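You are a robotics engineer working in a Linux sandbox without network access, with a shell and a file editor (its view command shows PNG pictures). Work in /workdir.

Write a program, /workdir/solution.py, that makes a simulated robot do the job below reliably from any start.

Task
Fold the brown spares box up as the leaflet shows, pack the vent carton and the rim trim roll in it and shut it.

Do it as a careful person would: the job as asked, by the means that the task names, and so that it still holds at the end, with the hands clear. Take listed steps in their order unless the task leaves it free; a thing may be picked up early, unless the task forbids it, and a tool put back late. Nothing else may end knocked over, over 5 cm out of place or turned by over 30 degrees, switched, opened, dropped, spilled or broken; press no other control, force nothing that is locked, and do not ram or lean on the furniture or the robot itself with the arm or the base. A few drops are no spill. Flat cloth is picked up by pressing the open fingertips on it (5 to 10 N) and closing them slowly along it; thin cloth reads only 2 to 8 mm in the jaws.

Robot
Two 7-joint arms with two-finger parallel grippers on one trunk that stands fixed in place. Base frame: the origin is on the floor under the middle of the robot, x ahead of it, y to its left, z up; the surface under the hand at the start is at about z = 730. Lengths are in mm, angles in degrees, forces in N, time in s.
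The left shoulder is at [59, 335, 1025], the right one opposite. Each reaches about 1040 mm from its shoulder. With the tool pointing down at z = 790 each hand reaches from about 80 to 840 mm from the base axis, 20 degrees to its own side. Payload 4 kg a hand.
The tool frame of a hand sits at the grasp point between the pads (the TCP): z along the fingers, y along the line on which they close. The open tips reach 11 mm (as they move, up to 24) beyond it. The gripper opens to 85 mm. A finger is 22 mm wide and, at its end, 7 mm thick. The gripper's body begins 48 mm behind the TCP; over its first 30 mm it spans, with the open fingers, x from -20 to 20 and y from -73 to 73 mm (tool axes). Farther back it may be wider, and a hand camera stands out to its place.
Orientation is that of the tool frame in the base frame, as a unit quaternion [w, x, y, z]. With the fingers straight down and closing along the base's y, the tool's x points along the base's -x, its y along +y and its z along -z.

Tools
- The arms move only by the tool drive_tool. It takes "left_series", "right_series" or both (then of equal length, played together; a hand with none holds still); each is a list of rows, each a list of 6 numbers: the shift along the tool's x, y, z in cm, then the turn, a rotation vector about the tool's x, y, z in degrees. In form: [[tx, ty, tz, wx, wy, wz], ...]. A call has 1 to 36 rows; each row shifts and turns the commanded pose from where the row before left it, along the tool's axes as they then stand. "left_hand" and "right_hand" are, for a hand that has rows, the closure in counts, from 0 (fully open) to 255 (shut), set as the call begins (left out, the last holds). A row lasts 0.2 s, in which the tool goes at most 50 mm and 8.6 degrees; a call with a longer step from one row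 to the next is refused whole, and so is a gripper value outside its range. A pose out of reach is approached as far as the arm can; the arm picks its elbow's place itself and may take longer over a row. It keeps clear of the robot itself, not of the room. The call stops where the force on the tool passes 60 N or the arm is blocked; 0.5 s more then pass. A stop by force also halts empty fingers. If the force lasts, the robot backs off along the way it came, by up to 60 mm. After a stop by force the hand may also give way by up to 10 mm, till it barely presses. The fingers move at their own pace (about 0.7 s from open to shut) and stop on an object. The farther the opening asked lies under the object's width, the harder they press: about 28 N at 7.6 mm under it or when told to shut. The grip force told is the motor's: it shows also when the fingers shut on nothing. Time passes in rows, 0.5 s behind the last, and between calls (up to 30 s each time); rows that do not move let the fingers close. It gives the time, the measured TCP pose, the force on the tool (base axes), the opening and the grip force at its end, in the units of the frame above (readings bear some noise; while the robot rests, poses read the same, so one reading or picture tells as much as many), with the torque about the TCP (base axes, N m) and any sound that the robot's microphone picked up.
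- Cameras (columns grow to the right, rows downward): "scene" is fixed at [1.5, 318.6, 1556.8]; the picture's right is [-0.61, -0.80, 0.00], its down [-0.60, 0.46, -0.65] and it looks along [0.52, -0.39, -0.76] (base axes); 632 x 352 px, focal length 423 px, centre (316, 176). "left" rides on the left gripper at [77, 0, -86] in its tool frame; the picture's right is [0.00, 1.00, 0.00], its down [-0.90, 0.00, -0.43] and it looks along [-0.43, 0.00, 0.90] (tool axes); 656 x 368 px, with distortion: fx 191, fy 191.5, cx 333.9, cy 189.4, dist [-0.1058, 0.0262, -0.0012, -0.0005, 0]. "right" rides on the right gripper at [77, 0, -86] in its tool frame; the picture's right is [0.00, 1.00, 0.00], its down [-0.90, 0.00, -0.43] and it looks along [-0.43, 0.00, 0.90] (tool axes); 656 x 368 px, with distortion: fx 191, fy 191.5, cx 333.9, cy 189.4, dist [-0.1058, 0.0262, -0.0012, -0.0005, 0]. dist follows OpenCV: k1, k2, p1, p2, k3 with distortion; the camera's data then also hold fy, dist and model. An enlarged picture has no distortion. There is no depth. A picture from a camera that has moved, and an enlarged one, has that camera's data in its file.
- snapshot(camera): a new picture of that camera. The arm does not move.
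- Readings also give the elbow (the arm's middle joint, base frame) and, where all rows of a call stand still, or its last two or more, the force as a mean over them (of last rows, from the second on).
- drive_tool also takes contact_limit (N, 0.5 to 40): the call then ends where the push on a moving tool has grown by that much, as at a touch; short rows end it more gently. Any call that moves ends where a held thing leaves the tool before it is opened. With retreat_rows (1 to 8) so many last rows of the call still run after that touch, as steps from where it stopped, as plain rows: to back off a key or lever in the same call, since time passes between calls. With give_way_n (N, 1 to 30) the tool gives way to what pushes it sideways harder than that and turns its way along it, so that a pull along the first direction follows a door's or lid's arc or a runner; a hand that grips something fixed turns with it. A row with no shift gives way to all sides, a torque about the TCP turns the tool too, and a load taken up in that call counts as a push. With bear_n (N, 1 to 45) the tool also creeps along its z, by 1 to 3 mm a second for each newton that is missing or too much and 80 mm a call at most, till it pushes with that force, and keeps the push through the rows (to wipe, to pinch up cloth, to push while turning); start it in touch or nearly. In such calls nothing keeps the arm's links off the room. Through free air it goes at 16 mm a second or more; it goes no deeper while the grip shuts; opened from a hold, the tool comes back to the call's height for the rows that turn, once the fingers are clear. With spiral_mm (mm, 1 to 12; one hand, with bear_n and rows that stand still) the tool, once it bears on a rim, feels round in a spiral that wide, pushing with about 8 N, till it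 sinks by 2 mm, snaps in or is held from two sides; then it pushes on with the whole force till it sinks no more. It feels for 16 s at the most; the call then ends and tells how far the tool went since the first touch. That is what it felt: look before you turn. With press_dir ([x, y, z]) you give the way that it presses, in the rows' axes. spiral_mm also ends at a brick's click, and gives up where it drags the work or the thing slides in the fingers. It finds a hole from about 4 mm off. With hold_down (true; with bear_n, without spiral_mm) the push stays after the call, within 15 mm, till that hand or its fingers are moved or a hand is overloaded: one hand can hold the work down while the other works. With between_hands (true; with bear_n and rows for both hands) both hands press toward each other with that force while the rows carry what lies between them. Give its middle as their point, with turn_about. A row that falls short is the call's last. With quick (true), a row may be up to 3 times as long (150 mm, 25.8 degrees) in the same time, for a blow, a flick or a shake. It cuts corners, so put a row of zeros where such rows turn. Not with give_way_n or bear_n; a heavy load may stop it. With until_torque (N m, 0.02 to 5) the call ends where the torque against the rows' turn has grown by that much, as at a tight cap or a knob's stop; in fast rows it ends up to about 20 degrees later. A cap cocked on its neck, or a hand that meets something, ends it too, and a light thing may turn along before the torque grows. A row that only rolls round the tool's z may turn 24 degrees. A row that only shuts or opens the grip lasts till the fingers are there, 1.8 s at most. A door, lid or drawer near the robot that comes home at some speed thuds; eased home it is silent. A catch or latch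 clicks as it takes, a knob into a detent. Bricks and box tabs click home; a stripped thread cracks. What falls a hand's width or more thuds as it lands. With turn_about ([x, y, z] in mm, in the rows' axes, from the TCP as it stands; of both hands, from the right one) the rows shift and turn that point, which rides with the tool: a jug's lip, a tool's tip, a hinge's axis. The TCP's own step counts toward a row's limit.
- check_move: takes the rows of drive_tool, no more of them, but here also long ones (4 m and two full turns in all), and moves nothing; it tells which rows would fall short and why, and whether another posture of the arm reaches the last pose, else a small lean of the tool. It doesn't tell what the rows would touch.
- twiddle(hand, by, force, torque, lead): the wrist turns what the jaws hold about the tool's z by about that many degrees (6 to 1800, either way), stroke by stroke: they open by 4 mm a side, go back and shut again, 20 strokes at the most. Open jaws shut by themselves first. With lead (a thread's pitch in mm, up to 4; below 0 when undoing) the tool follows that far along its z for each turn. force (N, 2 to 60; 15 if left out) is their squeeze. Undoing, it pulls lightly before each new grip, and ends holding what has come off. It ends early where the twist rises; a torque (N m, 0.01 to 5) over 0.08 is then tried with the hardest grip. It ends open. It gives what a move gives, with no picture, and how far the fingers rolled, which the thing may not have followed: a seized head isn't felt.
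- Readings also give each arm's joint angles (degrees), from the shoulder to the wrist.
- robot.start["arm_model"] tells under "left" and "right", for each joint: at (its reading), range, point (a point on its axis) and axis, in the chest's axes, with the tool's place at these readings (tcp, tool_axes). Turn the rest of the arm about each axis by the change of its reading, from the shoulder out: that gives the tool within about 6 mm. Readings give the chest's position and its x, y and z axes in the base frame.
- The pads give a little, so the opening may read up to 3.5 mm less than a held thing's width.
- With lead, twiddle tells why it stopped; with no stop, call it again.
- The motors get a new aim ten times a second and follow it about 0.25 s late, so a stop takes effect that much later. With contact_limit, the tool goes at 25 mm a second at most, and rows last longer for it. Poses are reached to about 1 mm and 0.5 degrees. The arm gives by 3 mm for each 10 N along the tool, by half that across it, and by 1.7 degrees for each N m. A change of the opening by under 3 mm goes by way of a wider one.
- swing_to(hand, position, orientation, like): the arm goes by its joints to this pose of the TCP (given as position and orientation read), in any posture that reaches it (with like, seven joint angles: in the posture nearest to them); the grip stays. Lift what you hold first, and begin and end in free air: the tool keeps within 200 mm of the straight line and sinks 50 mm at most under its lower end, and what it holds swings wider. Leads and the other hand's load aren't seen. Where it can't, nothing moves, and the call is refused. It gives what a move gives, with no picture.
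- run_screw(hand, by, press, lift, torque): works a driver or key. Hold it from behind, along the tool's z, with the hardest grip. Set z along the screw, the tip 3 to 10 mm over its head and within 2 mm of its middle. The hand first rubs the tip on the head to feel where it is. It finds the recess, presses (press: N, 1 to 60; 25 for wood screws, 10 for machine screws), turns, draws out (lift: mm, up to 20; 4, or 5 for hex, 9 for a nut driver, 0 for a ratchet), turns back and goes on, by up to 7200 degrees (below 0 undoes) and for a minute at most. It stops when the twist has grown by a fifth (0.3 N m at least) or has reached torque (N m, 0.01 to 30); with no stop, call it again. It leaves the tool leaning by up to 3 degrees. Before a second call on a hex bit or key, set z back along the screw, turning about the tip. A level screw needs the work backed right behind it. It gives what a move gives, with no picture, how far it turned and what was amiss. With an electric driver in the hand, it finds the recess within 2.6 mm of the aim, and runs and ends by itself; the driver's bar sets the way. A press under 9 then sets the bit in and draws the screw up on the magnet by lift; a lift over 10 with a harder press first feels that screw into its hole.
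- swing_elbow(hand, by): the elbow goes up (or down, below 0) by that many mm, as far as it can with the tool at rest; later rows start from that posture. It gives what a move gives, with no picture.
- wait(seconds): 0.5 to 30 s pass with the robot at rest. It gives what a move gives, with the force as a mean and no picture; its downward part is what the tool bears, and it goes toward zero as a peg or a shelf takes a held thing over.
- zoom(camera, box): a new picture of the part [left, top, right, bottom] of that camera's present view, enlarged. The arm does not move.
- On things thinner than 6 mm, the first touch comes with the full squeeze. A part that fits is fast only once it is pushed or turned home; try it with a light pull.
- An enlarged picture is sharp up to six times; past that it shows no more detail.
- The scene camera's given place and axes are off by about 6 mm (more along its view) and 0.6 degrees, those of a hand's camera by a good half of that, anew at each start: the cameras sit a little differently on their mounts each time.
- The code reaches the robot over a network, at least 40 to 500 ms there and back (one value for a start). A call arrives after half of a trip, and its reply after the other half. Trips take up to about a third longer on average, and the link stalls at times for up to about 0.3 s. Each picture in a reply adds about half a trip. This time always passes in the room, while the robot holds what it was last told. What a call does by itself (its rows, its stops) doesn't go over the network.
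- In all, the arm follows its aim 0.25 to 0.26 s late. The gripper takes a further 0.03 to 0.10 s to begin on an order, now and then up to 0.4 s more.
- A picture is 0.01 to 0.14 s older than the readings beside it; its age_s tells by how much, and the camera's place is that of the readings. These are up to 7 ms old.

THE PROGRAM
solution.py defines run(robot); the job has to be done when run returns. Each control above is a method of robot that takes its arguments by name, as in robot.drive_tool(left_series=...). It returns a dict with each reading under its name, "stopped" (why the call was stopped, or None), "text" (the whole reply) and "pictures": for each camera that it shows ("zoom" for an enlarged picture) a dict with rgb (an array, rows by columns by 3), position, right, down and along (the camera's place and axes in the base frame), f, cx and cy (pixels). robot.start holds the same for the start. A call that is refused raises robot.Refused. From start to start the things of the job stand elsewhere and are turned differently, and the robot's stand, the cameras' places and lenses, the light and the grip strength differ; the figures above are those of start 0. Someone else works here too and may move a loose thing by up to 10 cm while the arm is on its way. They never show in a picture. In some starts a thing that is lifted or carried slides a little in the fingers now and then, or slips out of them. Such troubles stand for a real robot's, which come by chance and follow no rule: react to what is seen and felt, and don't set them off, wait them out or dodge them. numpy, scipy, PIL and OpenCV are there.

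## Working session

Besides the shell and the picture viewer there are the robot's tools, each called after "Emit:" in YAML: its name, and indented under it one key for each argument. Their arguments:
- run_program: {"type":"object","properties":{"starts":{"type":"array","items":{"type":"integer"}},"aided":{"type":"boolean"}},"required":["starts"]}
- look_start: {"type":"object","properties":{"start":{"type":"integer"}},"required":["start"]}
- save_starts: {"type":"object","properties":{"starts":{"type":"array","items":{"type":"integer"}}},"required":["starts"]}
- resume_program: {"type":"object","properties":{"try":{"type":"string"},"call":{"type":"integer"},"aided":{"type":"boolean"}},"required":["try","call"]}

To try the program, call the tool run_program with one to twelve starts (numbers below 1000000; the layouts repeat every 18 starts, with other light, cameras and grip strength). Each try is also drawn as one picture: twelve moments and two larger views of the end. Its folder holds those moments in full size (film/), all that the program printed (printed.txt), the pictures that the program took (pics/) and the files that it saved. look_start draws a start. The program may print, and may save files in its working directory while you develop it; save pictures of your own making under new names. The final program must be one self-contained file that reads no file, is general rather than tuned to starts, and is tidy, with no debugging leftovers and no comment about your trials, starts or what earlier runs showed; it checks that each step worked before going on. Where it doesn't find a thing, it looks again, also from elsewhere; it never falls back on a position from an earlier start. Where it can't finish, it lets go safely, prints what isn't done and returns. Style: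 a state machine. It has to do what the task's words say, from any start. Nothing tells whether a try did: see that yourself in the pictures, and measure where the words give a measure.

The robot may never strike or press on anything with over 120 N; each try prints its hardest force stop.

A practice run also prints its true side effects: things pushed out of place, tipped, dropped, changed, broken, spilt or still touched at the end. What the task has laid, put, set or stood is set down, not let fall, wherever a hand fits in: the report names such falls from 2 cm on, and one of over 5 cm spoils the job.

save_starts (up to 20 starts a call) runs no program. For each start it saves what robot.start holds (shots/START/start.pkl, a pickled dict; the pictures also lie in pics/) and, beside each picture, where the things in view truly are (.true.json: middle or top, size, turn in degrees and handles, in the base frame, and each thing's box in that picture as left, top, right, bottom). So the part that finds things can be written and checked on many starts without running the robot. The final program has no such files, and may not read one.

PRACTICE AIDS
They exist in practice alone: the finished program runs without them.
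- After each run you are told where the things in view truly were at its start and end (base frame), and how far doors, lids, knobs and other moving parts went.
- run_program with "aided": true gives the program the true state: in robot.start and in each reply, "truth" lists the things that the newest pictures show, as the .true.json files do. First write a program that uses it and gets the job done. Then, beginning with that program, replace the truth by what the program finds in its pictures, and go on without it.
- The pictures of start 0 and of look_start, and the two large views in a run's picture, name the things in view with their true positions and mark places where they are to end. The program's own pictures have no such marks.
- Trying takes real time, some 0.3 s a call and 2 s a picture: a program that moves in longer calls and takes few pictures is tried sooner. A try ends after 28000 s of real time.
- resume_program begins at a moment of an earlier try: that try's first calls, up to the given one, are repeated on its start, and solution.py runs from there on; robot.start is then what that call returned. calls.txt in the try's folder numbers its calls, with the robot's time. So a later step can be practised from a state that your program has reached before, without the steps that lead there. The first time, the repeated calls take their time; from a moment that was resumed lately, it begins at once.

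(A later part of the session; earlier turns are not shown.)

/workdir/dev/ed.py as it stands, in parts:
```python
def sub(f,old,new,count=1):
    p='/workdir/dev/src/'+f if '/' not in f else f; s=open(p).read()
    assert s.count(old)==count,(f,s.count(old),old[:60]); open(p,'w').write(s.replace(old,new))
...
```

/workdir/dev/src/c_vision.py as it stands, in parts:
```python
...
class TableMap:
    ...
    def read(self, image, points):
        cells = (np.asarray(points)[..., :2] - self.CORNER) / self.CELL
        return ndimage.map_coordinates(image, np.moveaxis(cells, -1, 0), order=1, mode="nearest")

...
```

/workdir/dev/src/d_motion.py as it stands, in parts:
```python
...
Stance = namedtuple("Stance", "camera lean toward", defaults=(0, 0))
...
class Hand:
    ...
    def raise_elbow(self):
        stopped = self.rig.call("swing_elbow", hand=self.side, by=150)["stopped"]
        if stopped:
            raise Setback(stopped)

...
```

```bash
cd /workdir; cat dev/src/f_job.py
```

```text
# ---------------------------------------------------------------------------------------------
# The job
# ---------------------------------------------------------------------------------------------

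PAD = 11.0                  # half the width of a finger
ROLL_X = -20.0              # where the front wall is worked on
WALL_FACE = 82.0            # where a finger bears on its outer face
PADS = 6.5                  # half the thickness of the two shut fingers at their tips

# The shapes that the front wall rests in: from flat to half rolled, and rolled right over.
HALF_ROLLED = {"front wall": 51.0, "wall top": 55.0, "inner wall": 27.0}
ROLLED = {"front wall": 90.0, "wall top": 86.0, "inner wall": 94.0}
FRONT_SHAPES = [{name: share * angle for name, angle in HALF_ROLLED.items()}
                for share in np.arange(0, 1.45, 0.1)] + [ROLLED]

# The shapes that the lid rests in: from shut to tucked in loosely, and open.
TUCKED_GAPE = 15
LID_SHAPES = ([{"back wall": 87.0, "lid": 93.0 - gape, "flap": 87.0} for gape in range(0, 15, 2)]
              + [{"back wall": wall, "lid": lid, "flap": 55.0} for wall, lid in ((83.0, 68.0), (70.0, 55.0))]
              + [{"back wall": wall, "lid": lid, "flap": 53.0} for lid in (45.0, 30.0, 15.0, 0.0) for wall in (52.0, 42.0)])


def lid_point(wall, lid, distance):
    """A point on the lid's outer face, so far from its hinge; both angles count from the table."""
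    (c, s), (cl, sl) = cos_sin(wall), cos_sin(lid)
    return vec(0, BACK_HINGE - BACK_LENGTH * c - distance * cl - CARD / 2 * sl,
               CARD / 2 + BACK_LENGTH * s + distance * sl - CARD / 2 * cl)


def flap_point(gape, fold, distance):
    """A point on the flap's outer face, with the back wall upright and the lid so far from shut."""
    (c, s), (cf, sf) = cos_sin(gape), cos_sin(gape - fold)
    return vec(0, BACK_HINGE + LID_LENGTH * c + distance * cf - CARD / 2 * sf,
               CARD / 2 + BACK_LENGTH + LID_LENGTH * s + distance * sf + CARD / 2 * cf)


class Job(Bench):
    """The state machine. Each step is a state; 'arrange' and 'recover' lead back to the step at hand."""

    TRIES = 5               # for each step
    ARRANGEMENTS = 10       # in all

    def __init__(self, robot):
        super().__init__(robot)
        self.steps = {
            "find the things": lambda: self.survey(self.setbacks["find the things"]),
            "feel the table": self.feel_table,
            "calibrate the cameras": self.calibrate,
            "fold the far side": partial(self.fold_side, "far"),
            "fold the near side": partial(self.fold_side, "near"),
            "fold the back ears": partial(self.fold_ears, "back"),
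            "fold the front ears": partial(self.fold_ears, "front"),
            "roll the front wall": self.roll_front_wall,
            "fold the far wing": partial(self.fold_wing, "far"),
            "fold the near wing": partial(self.fold_wing, "near"),
            "fold the flap": self.fold_flap,
            "raise the back wall": self.raise_back_wall,
            "pack the vent carton": partial(self.pack, self.carton),
            "pack the rim trim roll": partial(self.pack, self.roll),
            "shut the lid": self.shut_lid}
        self.to_do = list(self.steps)
        self.setbacks = Counter()
        self.pinned = None
        self.inner_wall_creased = False

    def run(self):
        state = self.to_do[0]
        while state != "end":
            try:
                state = self.enter(state)
            except Setback as setback:
                print(f"{state}: {setback}")
                state = self.after(state, setback)
        print("Not done: " + ", ".join(self.to_do) if self.to_do else "The box is packed and shut.")

    def enter(self, state):
        """Does the work of a state and names the next one."""
        if state in ("recover", "give up"):
            self.let_go()
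            if state == "give up":
                return "end"
        elif state == "arrange":
            self.let_go()
            self.arrange(SHUTTING if self.to_do == ["shut the lid"] else FOLDING)
        else:
            self.steps[state]()
            self.to_do.remove(state)
            self.shapes = []
        return self.to_do[0] if self.to_do else "end"

    def after(self, state, setback):
        if state == "give up":
            return "end"
        misplaced = isinstance(setback, Misplaced)
        counter, limit = ("arrange", self.ARRANGEMENTS) if misplaced else (self.to_do[0], self.TRIES)
        self.setbacks[counter] += 1
        if self.setbacks[counter] >= limit:
            return "give up"
        if state.startswith("pack") and len(self.loose_items) == 2:
            # One item may be in the way of the other, so they change turns.
            self.to_do[:2] = self.to_do[1::-1]
        return "arrange" if misplaced else "recover"

    # --- holding the box down

    def pin(self, end, x, y, force, against=(0, 0), stance=None):
        """Presses the box on the table with one hand, braced against a push. Returns the other hand."""
        holder, worker = self.hand[end], self.hand[-end]
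        spot = vec(x, y, CARD)
        self.rig.drive({holder: holder.path(spot + 70 * Z, stance=stance or PINNING[end]),
                        worker: worker.path((20, y - end * 230, 210), stance=UPRIGHT)})
        self.hold_down(holder, worker, spot, vec(*against, force))
        return worker

    def hold_down(self, holder, worker, spot, force):
        """Presses on that spot of the box, and has the worker look where the box then lies."""
        holder.sink(spot + 9 * Z)
        holder.move(spot + 3 * Z, spot - holder.bend(force), step=7)
        meant = self.rig.frame.world(spot)
        self.follow_box(self.views(worker))
        if np.linalg.norm(self.rig.frame.world(spot) - meant) > 8:
            raise Misplaced("the box has moved")
        if holder.force[2] < force[2] / 2:
            raise Setback("the finger does not hold the box")
        self.pinned = holder, holder.tip, worker.aimed_tip

    def follow_pin(self):
        """Shifts the box frame by as much as the pinning finger has been pushed along."""
        holder, tip, waiting = self.pinned
        shift = self.rig.frame.axes @ (holder.tip - tip)
        self.box.state["x"] += shift[0]
        self.box.state["y"] += shift[1]
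        self.rig.frame = self.box.frame

    def inspect(self, worker):
        worker.move(self.pinned[2])
        self.follow_box(self.views(worker))

    def unpin(self):
        holder = self.pinned[0]
        self.rig.drive({holder: holder.lift_off(90)}, step=20)

    # --- folding

    def set_against_edge(self, hand, edge, outward, push):
        """Puts the fingertips on the table and presses them against the edge of a flat panel.
        Tells how the arm gives there, and how far from where it was expected the edge was met."""
        hand.move(edge + 7 * outward + 70 * Z)
        hand.sink(edge + 7 * outward + 6 * Z)
        give = hand.compliance()
        down = give @ (4 * Z) + Z
        hand.move(edge + 7 * outward - down, edge - outward - down, edge - give @ (push * outward + 4 * Z), step=4)
        if hand.force @ outward < push / 2.5:
            raise Setback("the finger slid over the panel's edge")
        return give, outward * np.clip((hand.tip - edge) @ outward + 0.7, -4, 4)

    def fold_panel(self, hand, name, hinge, outward, length, angle, press, dwell):
        """Folds a short panel up and over to that angle, and holds it there while the crease sets."""
        def at(angle, radius, up=0.0):
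            c, s = cos_sin(angle)
            return hinge + (radius * c + PAD) * outward + (radius * s + up) * Z

        def load(angle, radial, across=3.0):
            c, s = cos_sin(angle)
            return give @ ((radial * c + across * s) * outward + (radial * s - across * c) * Z)

        def reached():
            x, z = (hand.tip - hinge) @ outward - PAD, hand.tip[2] - CARD / 2
            return np.degrees(np.arctan2(z, x))

        rest, radius = self.box.state[name], length - 7
        self.shapes = angles_of(name, 0, 115, 5)
        if rest < 15:
            # The flat panel is lifted by the friction on its edge; then the finger fits under it.
            give, miss = self.set_against_edge(hand, at(0, length), outward, 17)
            hand.move(*(at(a, length, -0.5) + miss - load(a, 16) for a in (10, 20, 30, 35)))
            hand.move(at(25, length + 12), *(at(0, length + 10, up) for up in (8, 4, 1)))
            self.follow_pin()
        else:
            start = at(rest, length) * (1, 1, 0) + 12 * outward + max(1.0, rest / 4) * Z
            hand.move(start * (1, 1, 0) + 70 * Z)
            hand.sink(start)
            give = hand.compliance()
        sweep = [(0, at(0, length, 1) - load(0, 4, 0)), (5, at(5, length, -2) - load(5, 7, 0))]
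        sweep += [(a, at(a, length, -5) - load(a, 6)) for a in (15, 25, 35, 45)]
        sweep += [(a, at(a, radius) - load(a, 0, 4)) for a in range(60, min(angle, 135) + 1, 15)]
        hand.move(*(point for a, point in sweep if a >= rest - 15), step=12)
        hand.move(at(angle, radius, 2) - give @ (press * Z + 2 * outward), step=5)
        for _ in range(3):
            if reached() > angle - 1.5:
                break
            hand.move(hand.aimed_tip + 1.2 * (at(angle, radius) - at(reached(), radius)), step=5)
        if dwell:
            self.rig.wait(dwell)
        hand.move(*(at(a, radius, 6) for a in np.arange(angle - 5, 89, -15)),
                  at(70, length + 5, 8), at(0, length - 10, 75))
        self.box.state[name] = 0.55 * angle
        self.loose_hinges.add(name)
        self.inspect(hand)
        return self.box.state[name]

    def fold_to(self, hand, name, hinge, outward, length, least, folds):
        """Folds the panel, harder each time, until it stays at the least angle."""
        for fold in folds:
            if self.box.state[name] >= least or self.fold_panel(hand, name, hinge, outward, length, *fold) >= least:
                return self.unpin()
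        raise Setback(f"the {name} does not stay up")

    def fold_side(self, where):
        sign = SIDES[where]
        self.check_place()
        hand = self.pin(FRONT, -62 * sign, 20, 38, against=(-8 * sign, 0))
        self.fold_to(hand, f"{where} side", vec(sign * SIDE_HINGE, -15, 0), sign * X, SIDE_LENGTH, 77,
                     [(142, 10, 18), (148, 14, 20), (155, 16, 20)])

    def fold_ears(self, which):
        end = FRONT if which == "front" else REAR
        self.check_place()
        hand = self.pin(-end, 0, -42 * end, 28)
        for where, sign in SIDES.items():
            def at(angle, height=None):
                # The finger rises as it goes, which keeps the ear's lower edge out of the slot in the floor.
                c, s = cos_sin(angle)
                off = CARD / 2 + max(PAD * abs(c) + PADS * abs(s), 7.5 * abs(c) + 12.7 * abs(s))
                return vec(sign * (SIDE_HINGE - 36 * s + off * c), end * (EAR_HINGE + 36 * c + off * s),
                           height or np.interp(angle, (20, 95), (12, 26)))

            name = f"{where} {which} ear"
            self.shapes = angles_of(name, -30, 90, 15)
            for _ in range(2):
                hand.move(at(-55, 90))
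                hand.sink(at(-55), limit=8)
                hand.move(*(at(a) for a in (*range(-40, 156, 15), 170, 170)))
                hand.move(*(at(a, 26) for a in range(155, 59, -15)), at(60, 90))
                self.box.state[name] = 88.0
                self.inspect(hand)
                if self.box.state[name] > 62:
                    break
            else:
                raise Setback(f"the {name} does not stay in")
        self.unpin()

    def roll_front_wall(self):
        """Raises the front wall, rolls its inner wall over the ears and locks its tabs in the floor."""
        self.check_place()
        hand = self.pin(REAR, ROLL_X, -45, 30, against=(0, -3), stance=LOCKING)
        self.shapes = FRONT_SHAPES
        if self.box.state["front wall"] < 80:
            if self.inner_wall_creased:
                self.straddle_front_wall(hand)
            else:
                self.raise_front_wall(hand)
            self.pinch_front_wall(hand)
        self.lock_front_wall(hand)

    def raise_front_wall(self, hand):
        """Swings the wall up and brings its inner wall over until that is level."""
        def at(angle, radius, up=0.0, hinge=FRONT_HINGE):
            c, s = cos_sin(angle)
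            return vec(ROLL_X, hinge + radius * c + PADS, radius * s + up)

        def load(angle, radial, across):
            c, s = cos_sin(angle)
            return give @ vec(0, radial * c + across * s, radial * s - across * c)

        if self.box.state["front wall"] < 15:
            # The flat inner wall is lifted by the friction on its edge; then it stays off the table.
            give, miss = self.set_against_edge(hand, at(0, FRONT_LENGTH), Y, 14)
            hand.move(*(at(a, 47, -0.5, 129) + miss - load(a, 15, 2) for a in range(10, 51, 10)))
            hand.move(at(35, 62, 0, 129), *(at(0, FRONT_LENGTH + 14, up) for up in (12, 6, 3)))
            self.follow_pin()
        else:
            hand.move(at(0, FRONT_LENGTH + 12, 70))
            hand.sink(at(0, FRONT_LENGTH + 12, 3))
            give, miss = hand.compliance(), 0 * Y
        miss = np.minimum(miss, 0)
        hand.move(at(0, FRONT_LENGTH + 1, 1) + miss, step=6)
        self.box.state.update(HALF_ROLLED)
        hand.move(*(at(a, FRONT_LENGTH - 0.2 * a, -min(a / 3, 5)) + miss * (1 - a / 90)
                    - load(a, max(7 - a / 10, 1), 1.5) for a in np.arange(6, 91, 3.5)))
        hand.move(*(vec(ROLL_X, 83.5 - 31 * c, 48 + 31 * s) for c, s in map(cos_sin, range(75, 14, -5))))
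        if hand.force[2] < 1.2:
            raise Setback("the front wall slipped from under the finger")
        hand.move((ROLL_X, 57, 55))
        hand.move(*[(ROLL_X, 66.5, 54)] * 3, grip=45)

    def straddle_front_wall(self, hand):
        """Brings up a wall that has sprung back half way: one finger outside it, one on its inner wall."""
        def pose(y, z, lean):
            c, s = cos_sin(lean)
            return hand.pose((ROLL_X, y - 21.5 * c - 2.5 * s, z + 21.5 * s - 2.5 * c), Stance(180, lean, 90))

        outside = FRONT_HINGE + 45 * cos_sin(self.box.state["front wall"])[0] + 6
        self.rig.drive({hand: [pose(outside + 25, 80, 30)]}, {hand: 42})
        self.rig.drive({hand: [pose(outside, 40, 30), pose(outside - 4, 28, 30), pose(WALL_FACE + 6, 33, 30),
                               pose(WALL_FACE + 1, 34, 30), pose(WALL_FACE + 1, 38, 15),
                               pose(WALL_FACE + 2, 40, 0)]}, step=4)

    def pinch_front_wall(self, hand):
        """Takes the inner wall down with one fingertip, and then shuts the hand on both walls.
        An open finger curls if it has to slide, so the tip follows the inner wall's arc until that hangs
        steeply. Only then does it slide down to the floor, where the pad bears on the wall's edge."""
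        hand.move(*((ROLL_X, y, z) for y, z in ((66.5, 43), (67.5, 32), (71.5, 24)) if z < hand.tip[2]), step=4)
        self.inner_wall_creased = True
        hand.slide((ROLL_X, 68, 19), 29)
        hand.slide((ROLL_X, 68.5, 6), 29)
        for _ in range(3):
            for opening, height in ((33, -1), (27, 2), (20, 3.5), (12, 4.5), (SHUT, 5), (SHUT, 8), (SHUT, 11)):
                hand.slide((ROLL_X, 83.5 - max(opening, 10) / 2, height), opening)
                if 7 < hand.opening < 12:
                    return
        raise Setback("the inner wall did not come down")

    def lock_front_wall(self, hand):
        """While one hand keeps the wall pinched, the other presses on its top until the tabs click home."""
        presser = self.hand[REAR]
        top = vec(72, 78, WALL_HEIGHT + 2)
        self.rig.drive({presser: presser.lift_off(85) + presser.path(top + 35 * Z)}, step=20)
        if hand.holding:
            top[1] = hand.tip[1] - 1
        presser.sink(top + 9 * Z)
        presser.move(top - presser.bend(vec(0, -8 * hand.holding, 38)), step=4)
        if hand.holding:
            hand.grip(5)
            hand.grip(34)
        self.rig.drive({presser: presser.lift_off(100), hand: hand.lift_off(100)}, step=20)
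        self.box.state.update(ROLLED, **{f"{where} side": 89.0 for where in SIDES})
        self.loose_hinges -= {f"{where} side" for where in SIDES}
        self.go_home()
        self.follow_box(self.views())
        if self.box.state["front wall"] < 80 or "click" not in self.rig.sounds:
            raise Setback("the front wall is not locked")

    def fold_wing(self, where):
        sign = SIDES[where]
        self.check_place()
        hand = self.pin(FRONT, -62 * sign, -205, 38, against=(-8 * sign, 0))
        self.fold_to(hand, f"{where} wing", vec(sign * WING_HINGE, -235, 0), sign * X, WING_LENGTH, 91,
                     [(168, 5, 3), (170, 5, 5), (174, 6, 10)])

    def fold_flap(self):
        """The flap is only creased: its spring against the front wall is what keeps the lid shut."""
        self.check_place()
        hand = self.pin(FRONT, 0, -160, 38, against=(0, 8))
        hand.move(hand.aimed_tip, stance=LENGTHWISE)
        self.fold_to(hand, "flap", vec(0, FLAP_HINGE, 0), -Y, FLAP_LENGTH, 40, [(98, 0, 0), (102, 0, 0)])

    def raise_back_wall(self):
        self.check_place()
        hand = self.pin(FRONT, 0, -45, 25, stance=REACHING_IN)
        self.shapes = angles_of("back wall", 0, 60, 3)
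        if self.box.state["back wall"] < 30:
            self.swing_lid_up(hand)
            self.box.state["back wall"] = 42.0
            self.loose_hinges |= {"back wall", "lid"}
            self.follow_box(self.views(hand))
        self.unpin()
        if self.box.state["back wall"] < 30:
            raise Setback("the back wall does not stay up")

    def swing_lid_up(self, hand):
        """Takes the lid by its flap and swings it up until the back wall has stood upright."""
        def pose(angle):
            stance = Stance(180, 0.35 * angle, 90)
            (c, s), (cl, sl) = cos_sin(angle), cos_sin(stance.lean)
            tip = lid_point(min(90, 0.9 * angle), angle, LID_LENGTH + 0.5)
            return hand.pose(tip + 14.5 * vec(0, sl, cl) + CARD / 2 * vec(0, s, c), stance)

        rest = self.box.state["back wall"]
        corner = lid_point(rest, rest, LID_LENGTH)
        hand.move(corner + (0, -10, 80), grip=50)
        hand.sink(corner + (0, -8, 14))
        hand.move(*[corner + (0, 1, 16)] * 3, grip=SHUT)
        if not 1.5 < hand.opening < 8:
            raise Setback("the flap is not between the fingers")
        self.rig.drive({hand: [pose(angle) for angle in range(5, 101, 5) if angle > rest]})
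        self.rig.wait(5)
        self.rig.drive({hand: [pose(angle) for angle in range(90, 49, -10)]})
        hand.grip(40)
        hand.move(hand.aimed_tip + 50 * vec(0, *cos_sin(70)))
        hand.move((20, -290, 240), stance=UPRIGHT)

    # --- packing and shutting

    def pack(self, item):
        self.look_round()
        if not self.in_box(item) or self.widest_opening(item, self.plan_grasp(item)[0]) > item.width + 6:
            self.pick_up(item)
            self.put_in_box(item)
        views = self.views(self.rig.left)
        self.follow_box(views)
        if not self.locate_item(item, views, 128) or not self.in_box(item):
            raise Setback(f"the {item.name} is not in the box")
        self.loose_items.remove(item)
        for other in (self.carton, self.roll):
            if other not in self.loose_items and self.locate_item(other, views, 128) and not self.in_box(other):
                self.loose_items.append(other)
                self.to_do.insert(1, f"pack the {other.name}")

    def put_in_box(self, item):
        """Carries the item over a wall, round the lid if that is in the way, and sets it on the floor."""
        frame, route, clearance = self.box.frame, [], WALL_HEIGHT + 12
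        if frame.local(item.frame.origin)[1] < BACK_HINGE:
            route = [frame.world((152, y, 0)) for y in (-300, -60)]
            clearance = max(clearance, self.box.edges()[0][:, 2].max() - self.height - 92)
        for _ in range(4):
            frame, spot = self.box.frame, self.packing_place(item)
            self.carry(item, route + [spot], clearance, frame.yaw)
            self.follow_box(self.views())
            self.rig.frame, route = Frame(0, 0, self.height), []
            if np.linalg.norm(self.box.frame.origin - frame.origin) < 8 and self.set_down(item, spot, frame.yaw):
                return
        raise Setback(f"the {item.name} does not go into the box")

    def packing_place(self, item):
        """A spot on the box's floor that leaves room for the wings, the flap and the other item."""
        frame = self.box.frame
        wanted = vec(-34 if item is self.carton else 46, -2, CARD)
        spots = np.array([(x, y, CARD) for x in range(-46, 47, 4) for y in range(-26, 23, 4)], float)
        places = frame.world(spots)
        room = np.minimum(self.item_room(places, frame.yaw, item), self.hand_room(places, 180 + frame.yaw, item))
        return places[np.argmax(np.minimum(room, 10) - np.linalg.norm(spots - wanted, axis=1) / 30)]

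    def in_box(self, item):
        return np.all(np.abs(self.box.frame.local(item.edges()[0])[:, :2]) < (SIDE_HINGE, FRONT_HINGE))

    def shut_lid(self):
        self.shapes = LID_SHAPES
        self.go_home()
        self.follow_box(self.views())
        if self.gape() > TUCKED_GAPE:
            self.tuck_flap()
            self.go_home()
            self.follow_box(self.views())
        if self.gape() > TUCKED_GAPE:
            raise Setback("the flap did not stay in")
        hand, other = self.hand[REAR], self.hand[FRONT]
        self.rig.drive({hand: hand.path((0, 45, 110)), other: other.path((20, 260, 230))})
        hand.move((0, 45, WALL_HEIGHT - 3), touch=12, step=5)
        hand.move(*[hand.aimed_tip] * 5, (0, 45, 150), step=10)
        # A gape shows best from low down at the side.
        self.rig.drive({hand: hand.path((-80, -110, 150)), other: other.path((-80, 130, 150))})
        self.box.state.update(LID_SHAPES[0])
        self.follow_box(self.views())
        if self.gape() > 5:
            raise Setback("the lid does not stay shut")
        self.go_home()

    def gape(self):
        return 180 - self.box.state["back wall"] - self.box.state["lid"]

    def tuck_flap(self):
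        """With the box held by its front wall, brings the lid over and steers its flap in behind that wall."""
        def on_flap(gape, fold):
            # The pull on the flap draws the back wall out a little.
            return flap_point(gape, fold, 22) + beyond - (2 + gape / 7.5) * Y

        holder, hand = self.hand[FRONT], self.hand[REAR]
        self.place = self.choose_place(SHUTTING)
        if np.linalg.norm(self.place.origin - self.box.frame.origin) > 18 or abs(self.box.state["yaw"]) > 10:
            raise Misplaced("the box is hard to reach")
        top = vec(-18, 75, WALL_HEIGHT + 11)
        # The elbow sinks outward as the hand turns level, so it is raised again on the way.
        for share in (0.5, 1.0):
            stance = ANCHORING._replace(lean=share * ANCHORING.lean)
            self.rig.drive({holder: holder.path(top + (0, 40, 170), stance=stance), hand: hand.path((20, -200, 260))})
            holder.raise_elbow()
        holder.move(top + 40 * Z)
        self.hold_down(holder, hand, top, 30 * Z)
        hand.move((10, -290, 240), (10, -290, 120), stance=LENGTHWISE)
        hand.move(*(lid_point(0.9 * a, a, 154.7) + (10, -PAD, -18) for a in range(45, 86, 10)),
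                  *(lid_point(min(90, 0.9 * a), a, 135) + (10, -PAD, 0) for a in range(95, 136, 10)), step=15)
        hand.move(*(lid_point(90, a, 135) + (10, -PAD, 0) for a in (145, 149)), stance=TUCKING, step=8)
        beyond, fold = vec(18, PAD, 1), min(self.box.state["flap"], 60)
        corner = flap_point(31, fold, 0)
        hand.move(corner + (18, -PAD, 2), corner + beyond + Z, flap_point(31, fold, 20) + beyond, step=6)
        give = hand.compliance()
        hand.move(*(on_flap(gape, fold) - give @ vec(0, (fold - 50) / 8, 1.5)
                    for gape, fold in ((30, 65), (29, 75), (28, 88), (26, 96), (22, 101))), step=3)
        lag = hand.aimed_tip - hand.tip
        hand.move(*(on_flap(gape, fold) + lag for gape, fold in ((22, 101), (17, 102), (13, 101), (8.5, 98))), step=3)
        # The finger leaves the flap sideways, or it would draw the lid up again.
        clear = vec(18, hand.tip[1] + 14, WALL_HEIGHT + 2)
        hand.move(clear, clear, step=3)
        hand.move(clear + (0, 4, 60), step=10)
        holder.move(holder.tip + 4 * Z, holder.tip + (0, 60, 20), step=10)
        self.rig.drive({holder: holder.path(holder.aimed_tip + (0, 40, 120)), hand: hand.path((20, 0, 230))})
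        self.box.state.update(LID_SHAPES[4])


def run(robot):
    Job(robot).run()
```

View /workdir/runs/002_start0/pics/001_zoom.png

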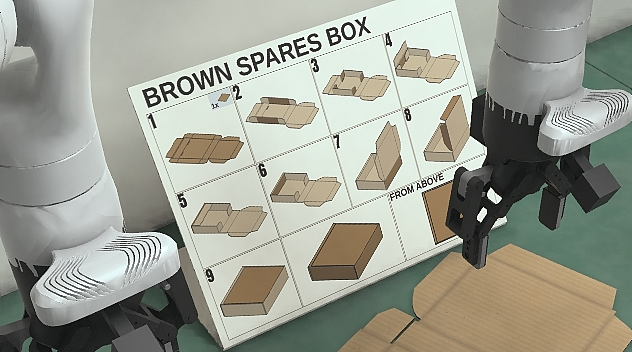

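```bash
cd /workdir; cat dev/ed.py; cat dev/mk.py; cat dev/shim.py; cat dev/sm.sh; cat dev/lg.sh; grep -n "ANCHORING" dev/src/*.py
```

```text
def sub(f,old,new,count=1):
    p='/workdir/dev/src/'+f if '/' not in f else f; s=open(p).read()
    assert s.count(old)==count,(f,s.count(old),old[:60]); open(p,'w').write(s.replace(old,new))
def between(f,a,b,new):
    p='/workdir/dev/src/'+f if '/' not in f else f; s=open(p).read(); i=s.index(a); j=s.index(b,i); open(p,'w').write(s[:i]+new+s[j:])
"""mk.py [final] [resume=STATEFILE] [stop=STATE]"""
import sys,glob,zlib,base64
s=''.join(open(f).read() for f in sorted(glob.glob('/workdir/dev/src/*.py')))
if 'final' not in sys.argv:
    s+=open('/workdir/dev/shim.py').read()
    for a in sys.argv[1:]:
        k,_,v=a.partition('=')
        if k=='resume': s+='_RESUME=%r\n'%base64.b64encode(zlib.compress(open(v,'rb').read())).decode()
        if k=='stop': s+='_STOP=%r\n'%v
        if k=='add': s+=open(v).read()
open('/workdir/solution.py','w').write(s); compile(s,'solution.py','exec'); print(len(s.split('\n')),'lines',len(s),'bytes')


# ======================= development shim (not part of the final program) =======================
import time as _time, pickle as _pickle
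np.set_printoptions(precision=1,suppress=True,linewidth=200)
_T0=_time.time(); _LOG=open('log.txt','w')
def log(*a):
    _LOG.write(' '.join(str(x) for x in a)+'\n'); _LOG.flush()
_SH={'right side':'NS','left side':'FS','right front ear':'NFE','left front ear':'FFE','right back ear':'NBE','left back ear':'FBE','front wall':'FW','wall top':'WT','inner wall':'IW','back wall':'BW','lid':'LID','right lid wing':'NW','left lid wing':'FWg','lid flap':'FL'}
class Spy:
    def __init__(s,robot):
        s.r=robot; s.start=robot.start; s.Refused=robot.Refused; s.n=0; s.truth={}; s.fresh=set(); s.t=0; s.note(robot.start); s.rig=None
    def note(s,r):
        s.t=r.get('time_s',s.t)
        if r.get('truth'):
            s.fresh=set()
            for t in r['truth']: s.truth[t['name']]=t; s.fresh.add(t['name'])
    def angles(s):
        return ' '.join(f"{v}={s.truth['brown spares box '+k]['now']:.0f}{'' if 'brown spares box '+k in s.fresh else '?'}" for k,v in _SH.items() if 'brown spares box '+k in s.truth and abs(s.truth['brown spares box '+k]['now'])>0.5)
    def box(s):
        b=s.truth.get('brown spares box')
        return f"box {b['centre']} {b['yaw']} {b['tilt']}" if b else ''
    def __getattr__(s,name):
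        def f(**kw):
            r=getattr(s.r,name)(**kw); s.n+=1; s.note(r)
            e=r.get('right_elbow')
            if e is not None and e[2]<1160 and e[1]<-560: log('   ELBOW',s.n,np.array(e))
            for l in r['text'].split('\n'):
                if 'left_position' in r and not l.startswith(('time_s','left_','right_','chest','stops so')) and 'joints allow' not in l and l.strip(): log('   TEXT',l[:250])
            return r
        return f
def _state(job):
    s=job.box.state
    return f"est ({s['x']:.1f},{s['y']:.1f},{s['z']:.1f}) {s['yaw']:.1f} "+' '.join(f"{''.join(w[0] for w in k.split())}={v:.0f}" for k,v in s.items() if k not in('x','y','z','yaw','handed') and abs(v)>.5)
def _save(job,spy,tag):
    d=dict(mounts={h.side:m for h,m in job.mounts.items()},box=job.box.state,carton=job.carton.state,roll=job.roll.state,loose=[i.colour for i in job.loose_items],hinges=job.loose_hinges,height=job.height,table=job.table.__dict__ if job.table else None,place=job.place.__dict__ if job.place else None,to_do=job.to_do,model={k:_START[0][k] for k in('arm_model','chest axes','chest position')},sounds=job.rig.sounds,shapes=job.shapes,creased=job.inner_wall_creased)
    _pickle.dump(d,open(f'state_{spy.n}.pkl','wb'))
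_START=[]; _RESUME=None; _STOP=None; _VERBOSE=True
def _dev(robot):
    spy=Spy(robot)
    if _RESUME:
        import zlib,base64; d=_pickle.loads(zlib.decompress(base64.b64decode(_RESUME)))
        spy.start=dict(spy.wait(seconds=0.5),**d['model'])
    _START.append(spy.start); job=Job(spy); rig=job.rig
    if _RESUME:
        for h in rig.hands: job.mounts[h][:]=d['mounts'][h.side]
        job.box.state=d['box']; job.carton.state=d['carton']; job.roll.state=d['roll']; job.loose_items=[i for i in job.loose_items if i.colour in d['loose']]
        job.loose_hinges=d['hinges']; job.height=d['height']; job.table=TableMap.__new__(TableMap); job.table.__dict__.update(d['table']); job.place=Frame(0,0,0); job.place.__dict__.update(d['place'])
        job.to_do=[t for t in d['to_do'] if t in job.steps]; job.hand=dict(zip((FRONT,REAR),rig.hands[::job.box.state['handed']])); rig.frame=job.box.frame; rig.sounds=d['sounds']; job.shapes=d.get('shapes',[]); job.inner_wall_creased=d.get('creased',False)
        job.let_go(); job.setbacks[job.to_do[0]]=globals().get('_RETRY',0)
    def head(): return f"[{spy.n}] t={spy.t:.0f}/{_time.time()-_T0:.0f}"
    enter=job.enter
    def enter2(state):
        log('==',head(),state,'|',spy.angles(),spy.box(),'|',_state(job))
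        if state in job.steps and job.table: _save(job,spy,state)
        if state==_STOP: return 'end'
        try: return enter(state)
        except Setback as e: log('!! SETBACK',head(),type(e).__name__,e); raise
    job.enter=enter2
    drive=rig.drive
    def drive2(paths,grips=None,step=40,touch=None):
        import sys; f=sys._getframe(1)
        while f.f_code.co_name in('move','sink','grip','slide'): f=f.f_back
        try: return drive(paths,grips,step,touch)
        finally: log('  ',head(),f.f_code.co_name,*(f"{h.side[0]} {h.tip} e{(h.measured()-h.aim)[:3]@rig.frame.axes} F{h.force} w{h.opening}" for h in paths),spy.angles())
    rig.drive=drive2
    g=globals(); loc=g['locate']; ft=g['fit']; last=[0]
    def fit2(*a,**k): last[0]=ft(*a,**k); return last[0]
    g['fit']=fit2
    fb=job.follow_box
    def fb2(views):
        try: return fb(views)
        finally: log('  ',head(),f'LOOK q={last[0]:.2f}',_state(job),'|',spy.box(),spy.angles() if job.shapes else '')
    job.follow_box=fb2
    li=job.locate_item
    def li2(item,*a,**k):
        r=li(item,*a,**k); t=spy.truth.get('vent carton' if item is job.carton else 'rim trim roll',{})
        log('  ',head(),'ITEM',item.colour,r,f'q={last[0]:.2f}',item.frame.origin,round(item.state['yaw']),t.get('centre'),t.get('yaw'),t.get('tilt')); return r
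    job.locate_item=li2
    cp=job.choose_place
    def cp2(*a):
        r=cp(*a); log('   PLACE',r.origin,r.handed); return r
    job.choose_place=cp2
    try: job.run()
    except Exception:
        import traceback; log(traceback.format_exc()); raise
    log('== END',head(),job.to_do,spy.angles(),spy.box(),'|',_state(job))
run=_dev
#!/bin/bash
# sm.sh RUN : one-screen summary of each try of a run
for d in /workdir/runs/$1*; do echo "--- $(basename $d): $(tail -1 $d/printed.txt | cut -c1-150)"
grep -e '!!' -e Traceback -e Error -e '== END' $d/log.txt | sed -E 's/\| est.*//; s/ +/ /g' | cut -c1-230 | head -${N:-12}
grep TEXT $d/log.txt | grep -v -e 'as much as was asked' -e 'heard: click' | cut -c9-130 | sort | uniq -c | sort -rn | head -${M:-4}
done
#!/bin/bash
# lg.sh RUN [from-pattern] [lines]
d=$(ls -d /workdir/runs/$1* | tail -1)
awk -v p="${2:-.}" '$0~p{f=1} f' $d/log.txt | grep -v -e ITEM -e go_home -e 'let_go' | sed -E 's/ +/ /g; s/\[ /[/g; s/ \]/]/g; s/ t=([0-9]+)\/[0-9]+/ t\1/; s/ w0\.[0-9]//g' | sed -E "${STRIP:-s/ (NS|FS|NFE|FFE|NBE|FBE|fs|ns|ffe|fbe|nfe|nbe)=-?[0-9]+\??//g}" | cut -c1-${W:-190} | head -${3:-80}
dev/src/e_bench.py:13:ANCHORING = Stance(270, 84, 90)
dev/src/e_bench.py:26:    [(REAR, (18, 90, 110), TUCKING), (REAR, (10, -290, 120), LENGTHWISE), (FRONT, (-18, 74, 59), ANCHORING)],
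dev/src/f_job.py:465:            stance = ANCHORING._replace(lean=share * ANCHORING.lean)
```

```bash
cd /workdir; cp -r dev/src dev/src_ctx8; python3 - <<'E'
exec(open('/workdir/dev/ed.py').read())
sub('e_bench.py','ANCHORING = Stance(270, 84, 90)','ANCHORING = Stance(295, 84, 90)')
sub('f_job.py','''        # The elbow sinks outward as the hand turns level, so it is raised again on the way.
        for share in (0.5, 1.0):''','''        for share in (0.5, 1.0):''')
sub('f_job.py','''            holder.raise_elbow()
''','''            if holder is self.rig.right:
                # Its elbow sinks toward the next bench as the hand turns level.
                holder.raise_elbow()
''')
E
python3 dev/mk.py; timeout 500 python3 dev/t12.py 2>&1 | tail -5
```

```text
1731 lines 87150 bytes
handed [-1. -1. -1.  1.  1.  1.  1.]
room [  6.   11.   11.5  33.   95.  113.  133. ]
time [0.  0.1 0.1 0.1 0.4 0.4 0.5]
real [(0, 1, 14, 0, 0), (1, 0, 75, 0, 0), (2, 28, 56, 1, 0), (3, 27, 66, 1, 0), (4, 4, 82, 0, 0), (5, 30, 35, 2, 0), (6, 1, 52, 2, 0), (7, 0, 23, 0, 0), (8, 30, 43, 0, 0), (9, 0, 39, 0, 0), (10, 4, 17, 0, 0), (11, 0, 40, 0, 0), (12, 0, 67, 0, 0), (13, 16, 9, 0, 0), (14, 15, 16, 0, 0), (15, 6, 98, 0, 0), (16, 0, 50, 0, 0), (17, 8, 16, 2, 0)]
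sweep<5 []
```

Emit:
run_program:
  starts: [41,42,59,60,62,63,71,56,57,54,55,58]
  aided: true

```text
start 41: the program ran to its end; ended at 808 s after 406 calls; force stops 0; side effects: none; picture: runs/058_start41/film.png
truly, at the start (base frame, mm): brown spares box middle [422.0, -215.0, 731.0], turned -165.0 degrees; vent carton middle [407.0, 72.0, 744.0], turned 81.0 degrees; brown spares box inside top [422.0, -217.0, 733.0], turned -165.0 degrees; rim trim roll middle [270.0, 51.0, 740.0], turned 158.0 degrees; brown spares box lid middle [472.0, -412.0, 731.0], turned to 0.0 degrees (shut 90.0, open 0.0); brown spares box left front ear middle [510.0, -82.0, 731.0], turned to -0.0 degrees (shut 90.0, open 0.0); spares box leaflet middle [687.0, -128.0, 863.0], turned -83.0 degrees; brown spares box back wall middle [448.0, -316.0, 731.0], turned to -0.0 degrees (shut 90.0, open 0.0); brown spares box left lid wing middle [579.0, -387.0, 731.0], turned to 0.0 degrees (shut 90.0, open 0.0); brown spares box lid flap middle [496.0, -503.0, 731.0], turned to 0.0 degrees (shut 90.0, open 0.0); brown spares box left back ear middle [563.0, -286.0, 731.0], turned to 0.0 degrees (shut 90.0, open 0.0); brown spares box right lid wing middle [367.0, -442.0, 731.0], turned to 0.0 degrees (shut 90.0, open 0.0); brown spares box inner wall middle [383.0, -64.0, 731.0], turned to 0.0 degrees (shut 90.0, open 0.0); brown spares box wall top middle [389.0, -89.0, 731.0], turned to -0.0 degrees (shut 90.0, open 0.0); brown spares box right back ear middle [332.0, -345.0, 731.0], turned to 0.0 degrees (shut 90.0, open 0.0); brown spares box front wall middle [395.0, -114.0, 731.0], turned to -0.0 degrees (shut 90.0, open 0.0)
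truly, at the end (base frame, mm): brown spares box inside top [369.0, 65.0, 733.0], turned -180.0 degrees; brown spares box wall top middle [368.0, 145.0, 776.0], turned to 93.4 degrees (shut 90.0, open 0.0); brown spares box front wall middle [368.0, 148.0, 754.0], turned to 89.4 degrees (shut 90.0, open 0.0); brown spares box lid flap middle [368.0, 137.0, 755.0], turned to 85.8 degrees (shut 90.0, open 0.0); brown spares box inner wall middle [368.0, 141.0, 754.0], turned to 85.7 degrees (shut 90.0, open 0.0); brown spares box back wall middle [369.0, -16.0, 754.0], turned to 87.3 degrees (shut 90.0, open 0.0); brown spares box lid middle [369.0, 59.0, 775.0], turned to 93.8 degrees (shut 90.0, open 0.0); brown spares box left side middle [465.0, 67.0, 754.0], turned to 89.7 degrees (shut 90.0, open 0.0); brown spares box right lid wing middle [279.0, 61.0, 758.0], turned to 97.4 degrees (shut 90.0, open 0.0); brown spares box right side middle [272.0, 66.0, 754.0], turned to 89.7 degrees (shut 90.0, open 0.0); spares box leaflet middle [687.0, -128.0, 863.0], turned -83.0 degrees
truly, parts that move: brown spares box lid turns from 90 (shut) to 0 (open) degrees: 0 at the start, -1.1 to 93.8 on the way, 93.8 at the end; brown spares box left front ear turns from 90 (shut) to 0 (open) degrees: -0 at the start, -27.9 to 163.8 on the way, 89.6 at the end; brown spares box back wall turns from 90 (shut) to 0 (open) degrees: -0 at the start, -2.4 to 90.6 on the way, 87.3 at the end; brown spares box left lid wing turns from 90 (shut) to 0 (open) degrees: 0 at the start, 0 to 172 on the way, 97.2 at the end; brown spares box lid flap turns from 90 (shut) to 0 (open) degrees: 0 at the start, 0 to 106.1 on the way, 85.8 at the end; brown spares box left back ear turns from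 90 (shut) to 0 (open) degrees: 0 at the start, -27.9 to 162.9 on the way, 89.4 at the end; brown spares box right lid wing turns from 90 (shut) to 0 (open) degrees: 0 at the start, 0 to 172 on the way, 97.4 at the end; brown spares box inner wall turns from 90 (shut) to 0 (open) degrees: 0 at the start, 0 to 108.9 on the way, 85.7 at the end
fold the far side: the things are not where the work needs them
The box is packed and shut.

start 42: the program ran to its end; ended at 737 s after 420 calls; force stops 0; side effects: none; picture: runs/058_start42/film.png
truly, at the start (base frame, mm): brown spares box middle [477.0, -307.0, 731.0], turned 35.0 degrees; vent carton middle [401.0, 122.0, 744.0], turned 129.0 degrees; brown spares box inside top [476.0, -306.0, 733.0], turned 35.0 degrees; rim trim roll middle [531.0, 2.0, 740.0], turned 153.0 degrees; brown spares box left front ear middle [440.0, -463.0, 731.0], turned to -0.0 degrees (shut 90.0, open 0.0); brown spares box inner wall middle [566.0, -435.0, 731.0], turned to 0.0 degrees (shut 90.0, open 0.0); brown spares box wall top middle [551.0, -414.0, 731.0], turned to -0.0 degrees (shut 90.0, open 0.0); brown spares box front wall middle [536.0, -393.0, 731.0], turned to -0.0 degrees (shut 90.0, open 0.0); brown spares box left side middle [379.0, -375.0, 731.0], turned to 0.0 degrees (shut 90.0, open 0.0); brown spares box right front ear middle [636.0, -327.0, 731.0], turned to -0.0 degrees (shut 90.0, open 0.0); brown spares box right side middle [575.0, -239.0, 731.0], turned to 0.0 degrees (shut 90.0, open 0.0); brown spares box left back ear middle [320.0, -290.0, 731.0], turned to 0.0 degrees (shut 90.0, open 0.0); brown spares box back wall middle [417.0, -221.0, 731.0], turned to -0.0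 degrees (shut 90.0, open 0.0)
truly, at the end (base frame, mm): brown spares box inside top [431.0, -107.0, 733.0], turned 0.0 degrees; brown spares box wall top middle [431.0, -187.0, 776.0], turned to 93.0 degrees (shut 90.0, open 0.0); brown spares box front wall middle [431.0, -191.0, 754.0], turned to 89.4 degrees (shut 90.0, open 0.0); brown spares box inner wall middle [431.0, -184.0, 754.0], turned to 86.1 degrees (shut 90.0, open 0.0); brown spares box lid flap middle [431.0, -179.0, 755.0], turned to 85.7 degrees (shut 90.0, open 0.0); brown spares box back wall middle [432.0, -26.0, 754.0], turned to 87.3 degrees (shut 90.0, open 0.0); brown spares box lid middle [431.0, -102.0, 775.0], turned to 93.8 degrees (shut 90.0, open 0.0); brown spares box right side middle [528.0, -109.0, 754.0], turned to 89.7 degrees (shut 90.0, open 0.0); brown spares box left lid wing middle [341.0, -104.0, 758.0], turned to 97.3 degrees (shut 90.0, open 0.0); brown spares box left side middle [335.0, -109.0, 754.0], turned to 89.7 degrees (shut 90.0, open 0.0); spares box leaflet middle [771.0, -170.0, 863.0], turned -82.0 degrees
truly, parts that move: brown spares box left front ear turns from 90 (shut) to 0 (open) degrees: -0 at the start, -25.5 to 163.3 on the way, 89.6 at the end; brown spares box inner wall turns from 90 (shut) to 0 (open) degrees: 0 at the start, 0 to 109.6 on the way, 86.1 at the end; brown spares box wall top turns from 90 (shut) to 0 (open) degrees: -0 at the start, -0 to 97.8 on the way, 93 at the end; brown spares box front wall turns from 90 (shut) to 0 (open) degrees: -0 at the start, -0.1 to 91.4 on the way, 89.4 at the end; brown spares box left side turns from 90 (shut) to 0 (open) degrees: 0 at the start, 0 to 145.1 on the way, 89.7 at the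 end; brown spares box right front ear turns from 90 (shut) to 0 (open) degrees: -0 at the start, -27.9 to 163.2 on the way, 89.6 at the end; brown spares box right side turns from 90 (shut) to 0 (open) degrees: 0 at the start, 0 to 146.6 on the way, 89.7 at the end; brown spares box left back ear turns from 90 (shut) to 0 (open) degrees: 0 at the start, -25.4 to 163.2 on the way, 89.4 at the end
fold the far side: the things are not where the work needs them
shut the lid: the box is hard to reach
The box is packed and shut.

start 59: the program ran to its end; ended at 840 s after 409 calls; force stops 0; side effects: none; picture: runs/058_start59/film.png
truly, at the start (base frame, mm): brown spares box middle [422.0, -215.0, 731.0], turned -165.0 degrees; vent carton middle [407.0, 72.0, 744.0], turned 81.0 degrees; brown spares box inside top [422.0, -216.0, 733.0], turned -165.0 degrees; rim trim roll middle [270.0, 51.0, 740.0], turned 158.0 degrees; brown spares box left front ear middle [510.0, -82.0, 731.0], turned to -0.0 degrees (shut 90.0, open 0.0); spares box leaflet middle [687.0, -128.0, 863.0], turned -83.0 degrees; brown spares box back wall middle [448.0, -316.0, 731.0], turned to -0.0 degrees (shut 90.0, open 0.0); brown spares box inner wall middle [383.0, -64.0, 731.0], turned to 0.0 degrees (shut 90.0, open 0.0); brown spares box lid middle [473.0, -412.0, 731.0], turned to 0.0 degrees (shut 90.0, open 0.0); brown spares box left back ear middle [563.0, -285.0, 731.0], turned to 0.0 degrees (shut 90.0, open 0.0); brown spares box right back ear middle [333.0, -345.0, 731.0], turned to 0.0 degrees (shut 90.0, open 0.0); brown spares box wall top middle [389.0, -89.0, 731.0], turned to -0.0 degrees (shut 90.0, open 0.0); brown spares box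 left side middle [537.0, -185.0, 731.0], turned to 0.0 degrees (shut 90.0, open 0.0); brown spares box left lid wing middle [579.0, -387.0, 731.0], turned to 0.0 degrees (shut 90.0, open 0.0); brown spares box right side middle [306.0, -245.0, 731.0], turned to 0.0 degrees (shut 90.0, open 0.0); brown spares box front wall middle [396.0, -114.0, 731.0], turned to -0.0 degrees (shut 90.0, open 0.0)
truly, at the end (base frame, mm): brown spares box inside top [367.0, 59.0, 733.0], turned -180.0 degrees; brown spares box wall top middle [367.0, 139.0, 777.0], turned to 88.1 degrees (shut 90.0, open 0.0); brown spares box front wall middle [367.0, 142.0, 754.0], turned to 89.3 degrees (shut 90.0, open 0.0); brown spares box lid flap middle [367.0, 131.0, 756.0], turned to 86.0 degrees (shut 90.0, open 0.0); brown spares box inner wall middle [367.0, 135.0, 755.0], turned to 91.0 degrees (shut 90.0, open 0.0); brown spares box back wall middle [368.0, -22.0, 754.0], turned to 87.3 degrees (shut 90.0, open 0.0); brown spares box lid middle [367.0, 54.0, 775.0], turned to 93.6 degrees (shut 90.0, open 0.0); brown spares box left side middle [464.0, 61.0, 754.0], turned to 89.3 degrees (shut 90.0, open 0.0); brown spares box right lid wing middle [278.0, 55.0, 758.0], turned to 97.5 degrees (shut 90.0, open 0.0); brown spares box right side middle [271.0, 60.0, 754.0], turned to 89.3 degrees (shut 90.0, open 0.0); spares box leaflet middle [687.0, -128.0, 863.0], turned -83.0 degrees
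truly, parts that move: brown spares box left front ear turns from 90 (shut) to 0 (open) degrees: -0 at the start, -27.9 to 163.1 on the way, 89.6 at the end; brown spares box back wall turns from 90 (shut) to 0 (open) degrees: -0 at the start, -2.2 to 90.6 on the way, 87.3 at the end; brown spares box inner wall turns from 90 (shut) to 0 (open) degrees: 0 at the start, 0 to 123.2 on the way, 91 at the end; brown spares box lid turns from 90 (shut) to 0 (open) degrees: 0 at the start, -1.4 to 93.6 on the way, 93.6 at the end; brown spares box left back ear turns from 90 (shut) to 0 (open) degrees: 0 at the start, -27.9 to 163.6 on the way, 89.4 at the end; brown spares box right back ear turns from 90 (shut) to 0 (open) degrees: 0 at the start, -27.9 to 162.1 on the way, 89.4 at the end; brown spares box wall top turns from 90 (shut) to 0 (open) degrees: -0 at the start, -0 to 89.1 on the way, 88.1 at the end; brown spares box left side turns from 90 (shut) to 0 (open) degrees: 0 at the start, 0 to 146.4 on the way, 89.3 at the end
fold the far side: the things are not where the work needs them
The box is packed and shut.

start 60: the program ran to its end; ended at 945 s after 482 calls; force stops 0; side effects: none; picture: runs/058_start60/film.png
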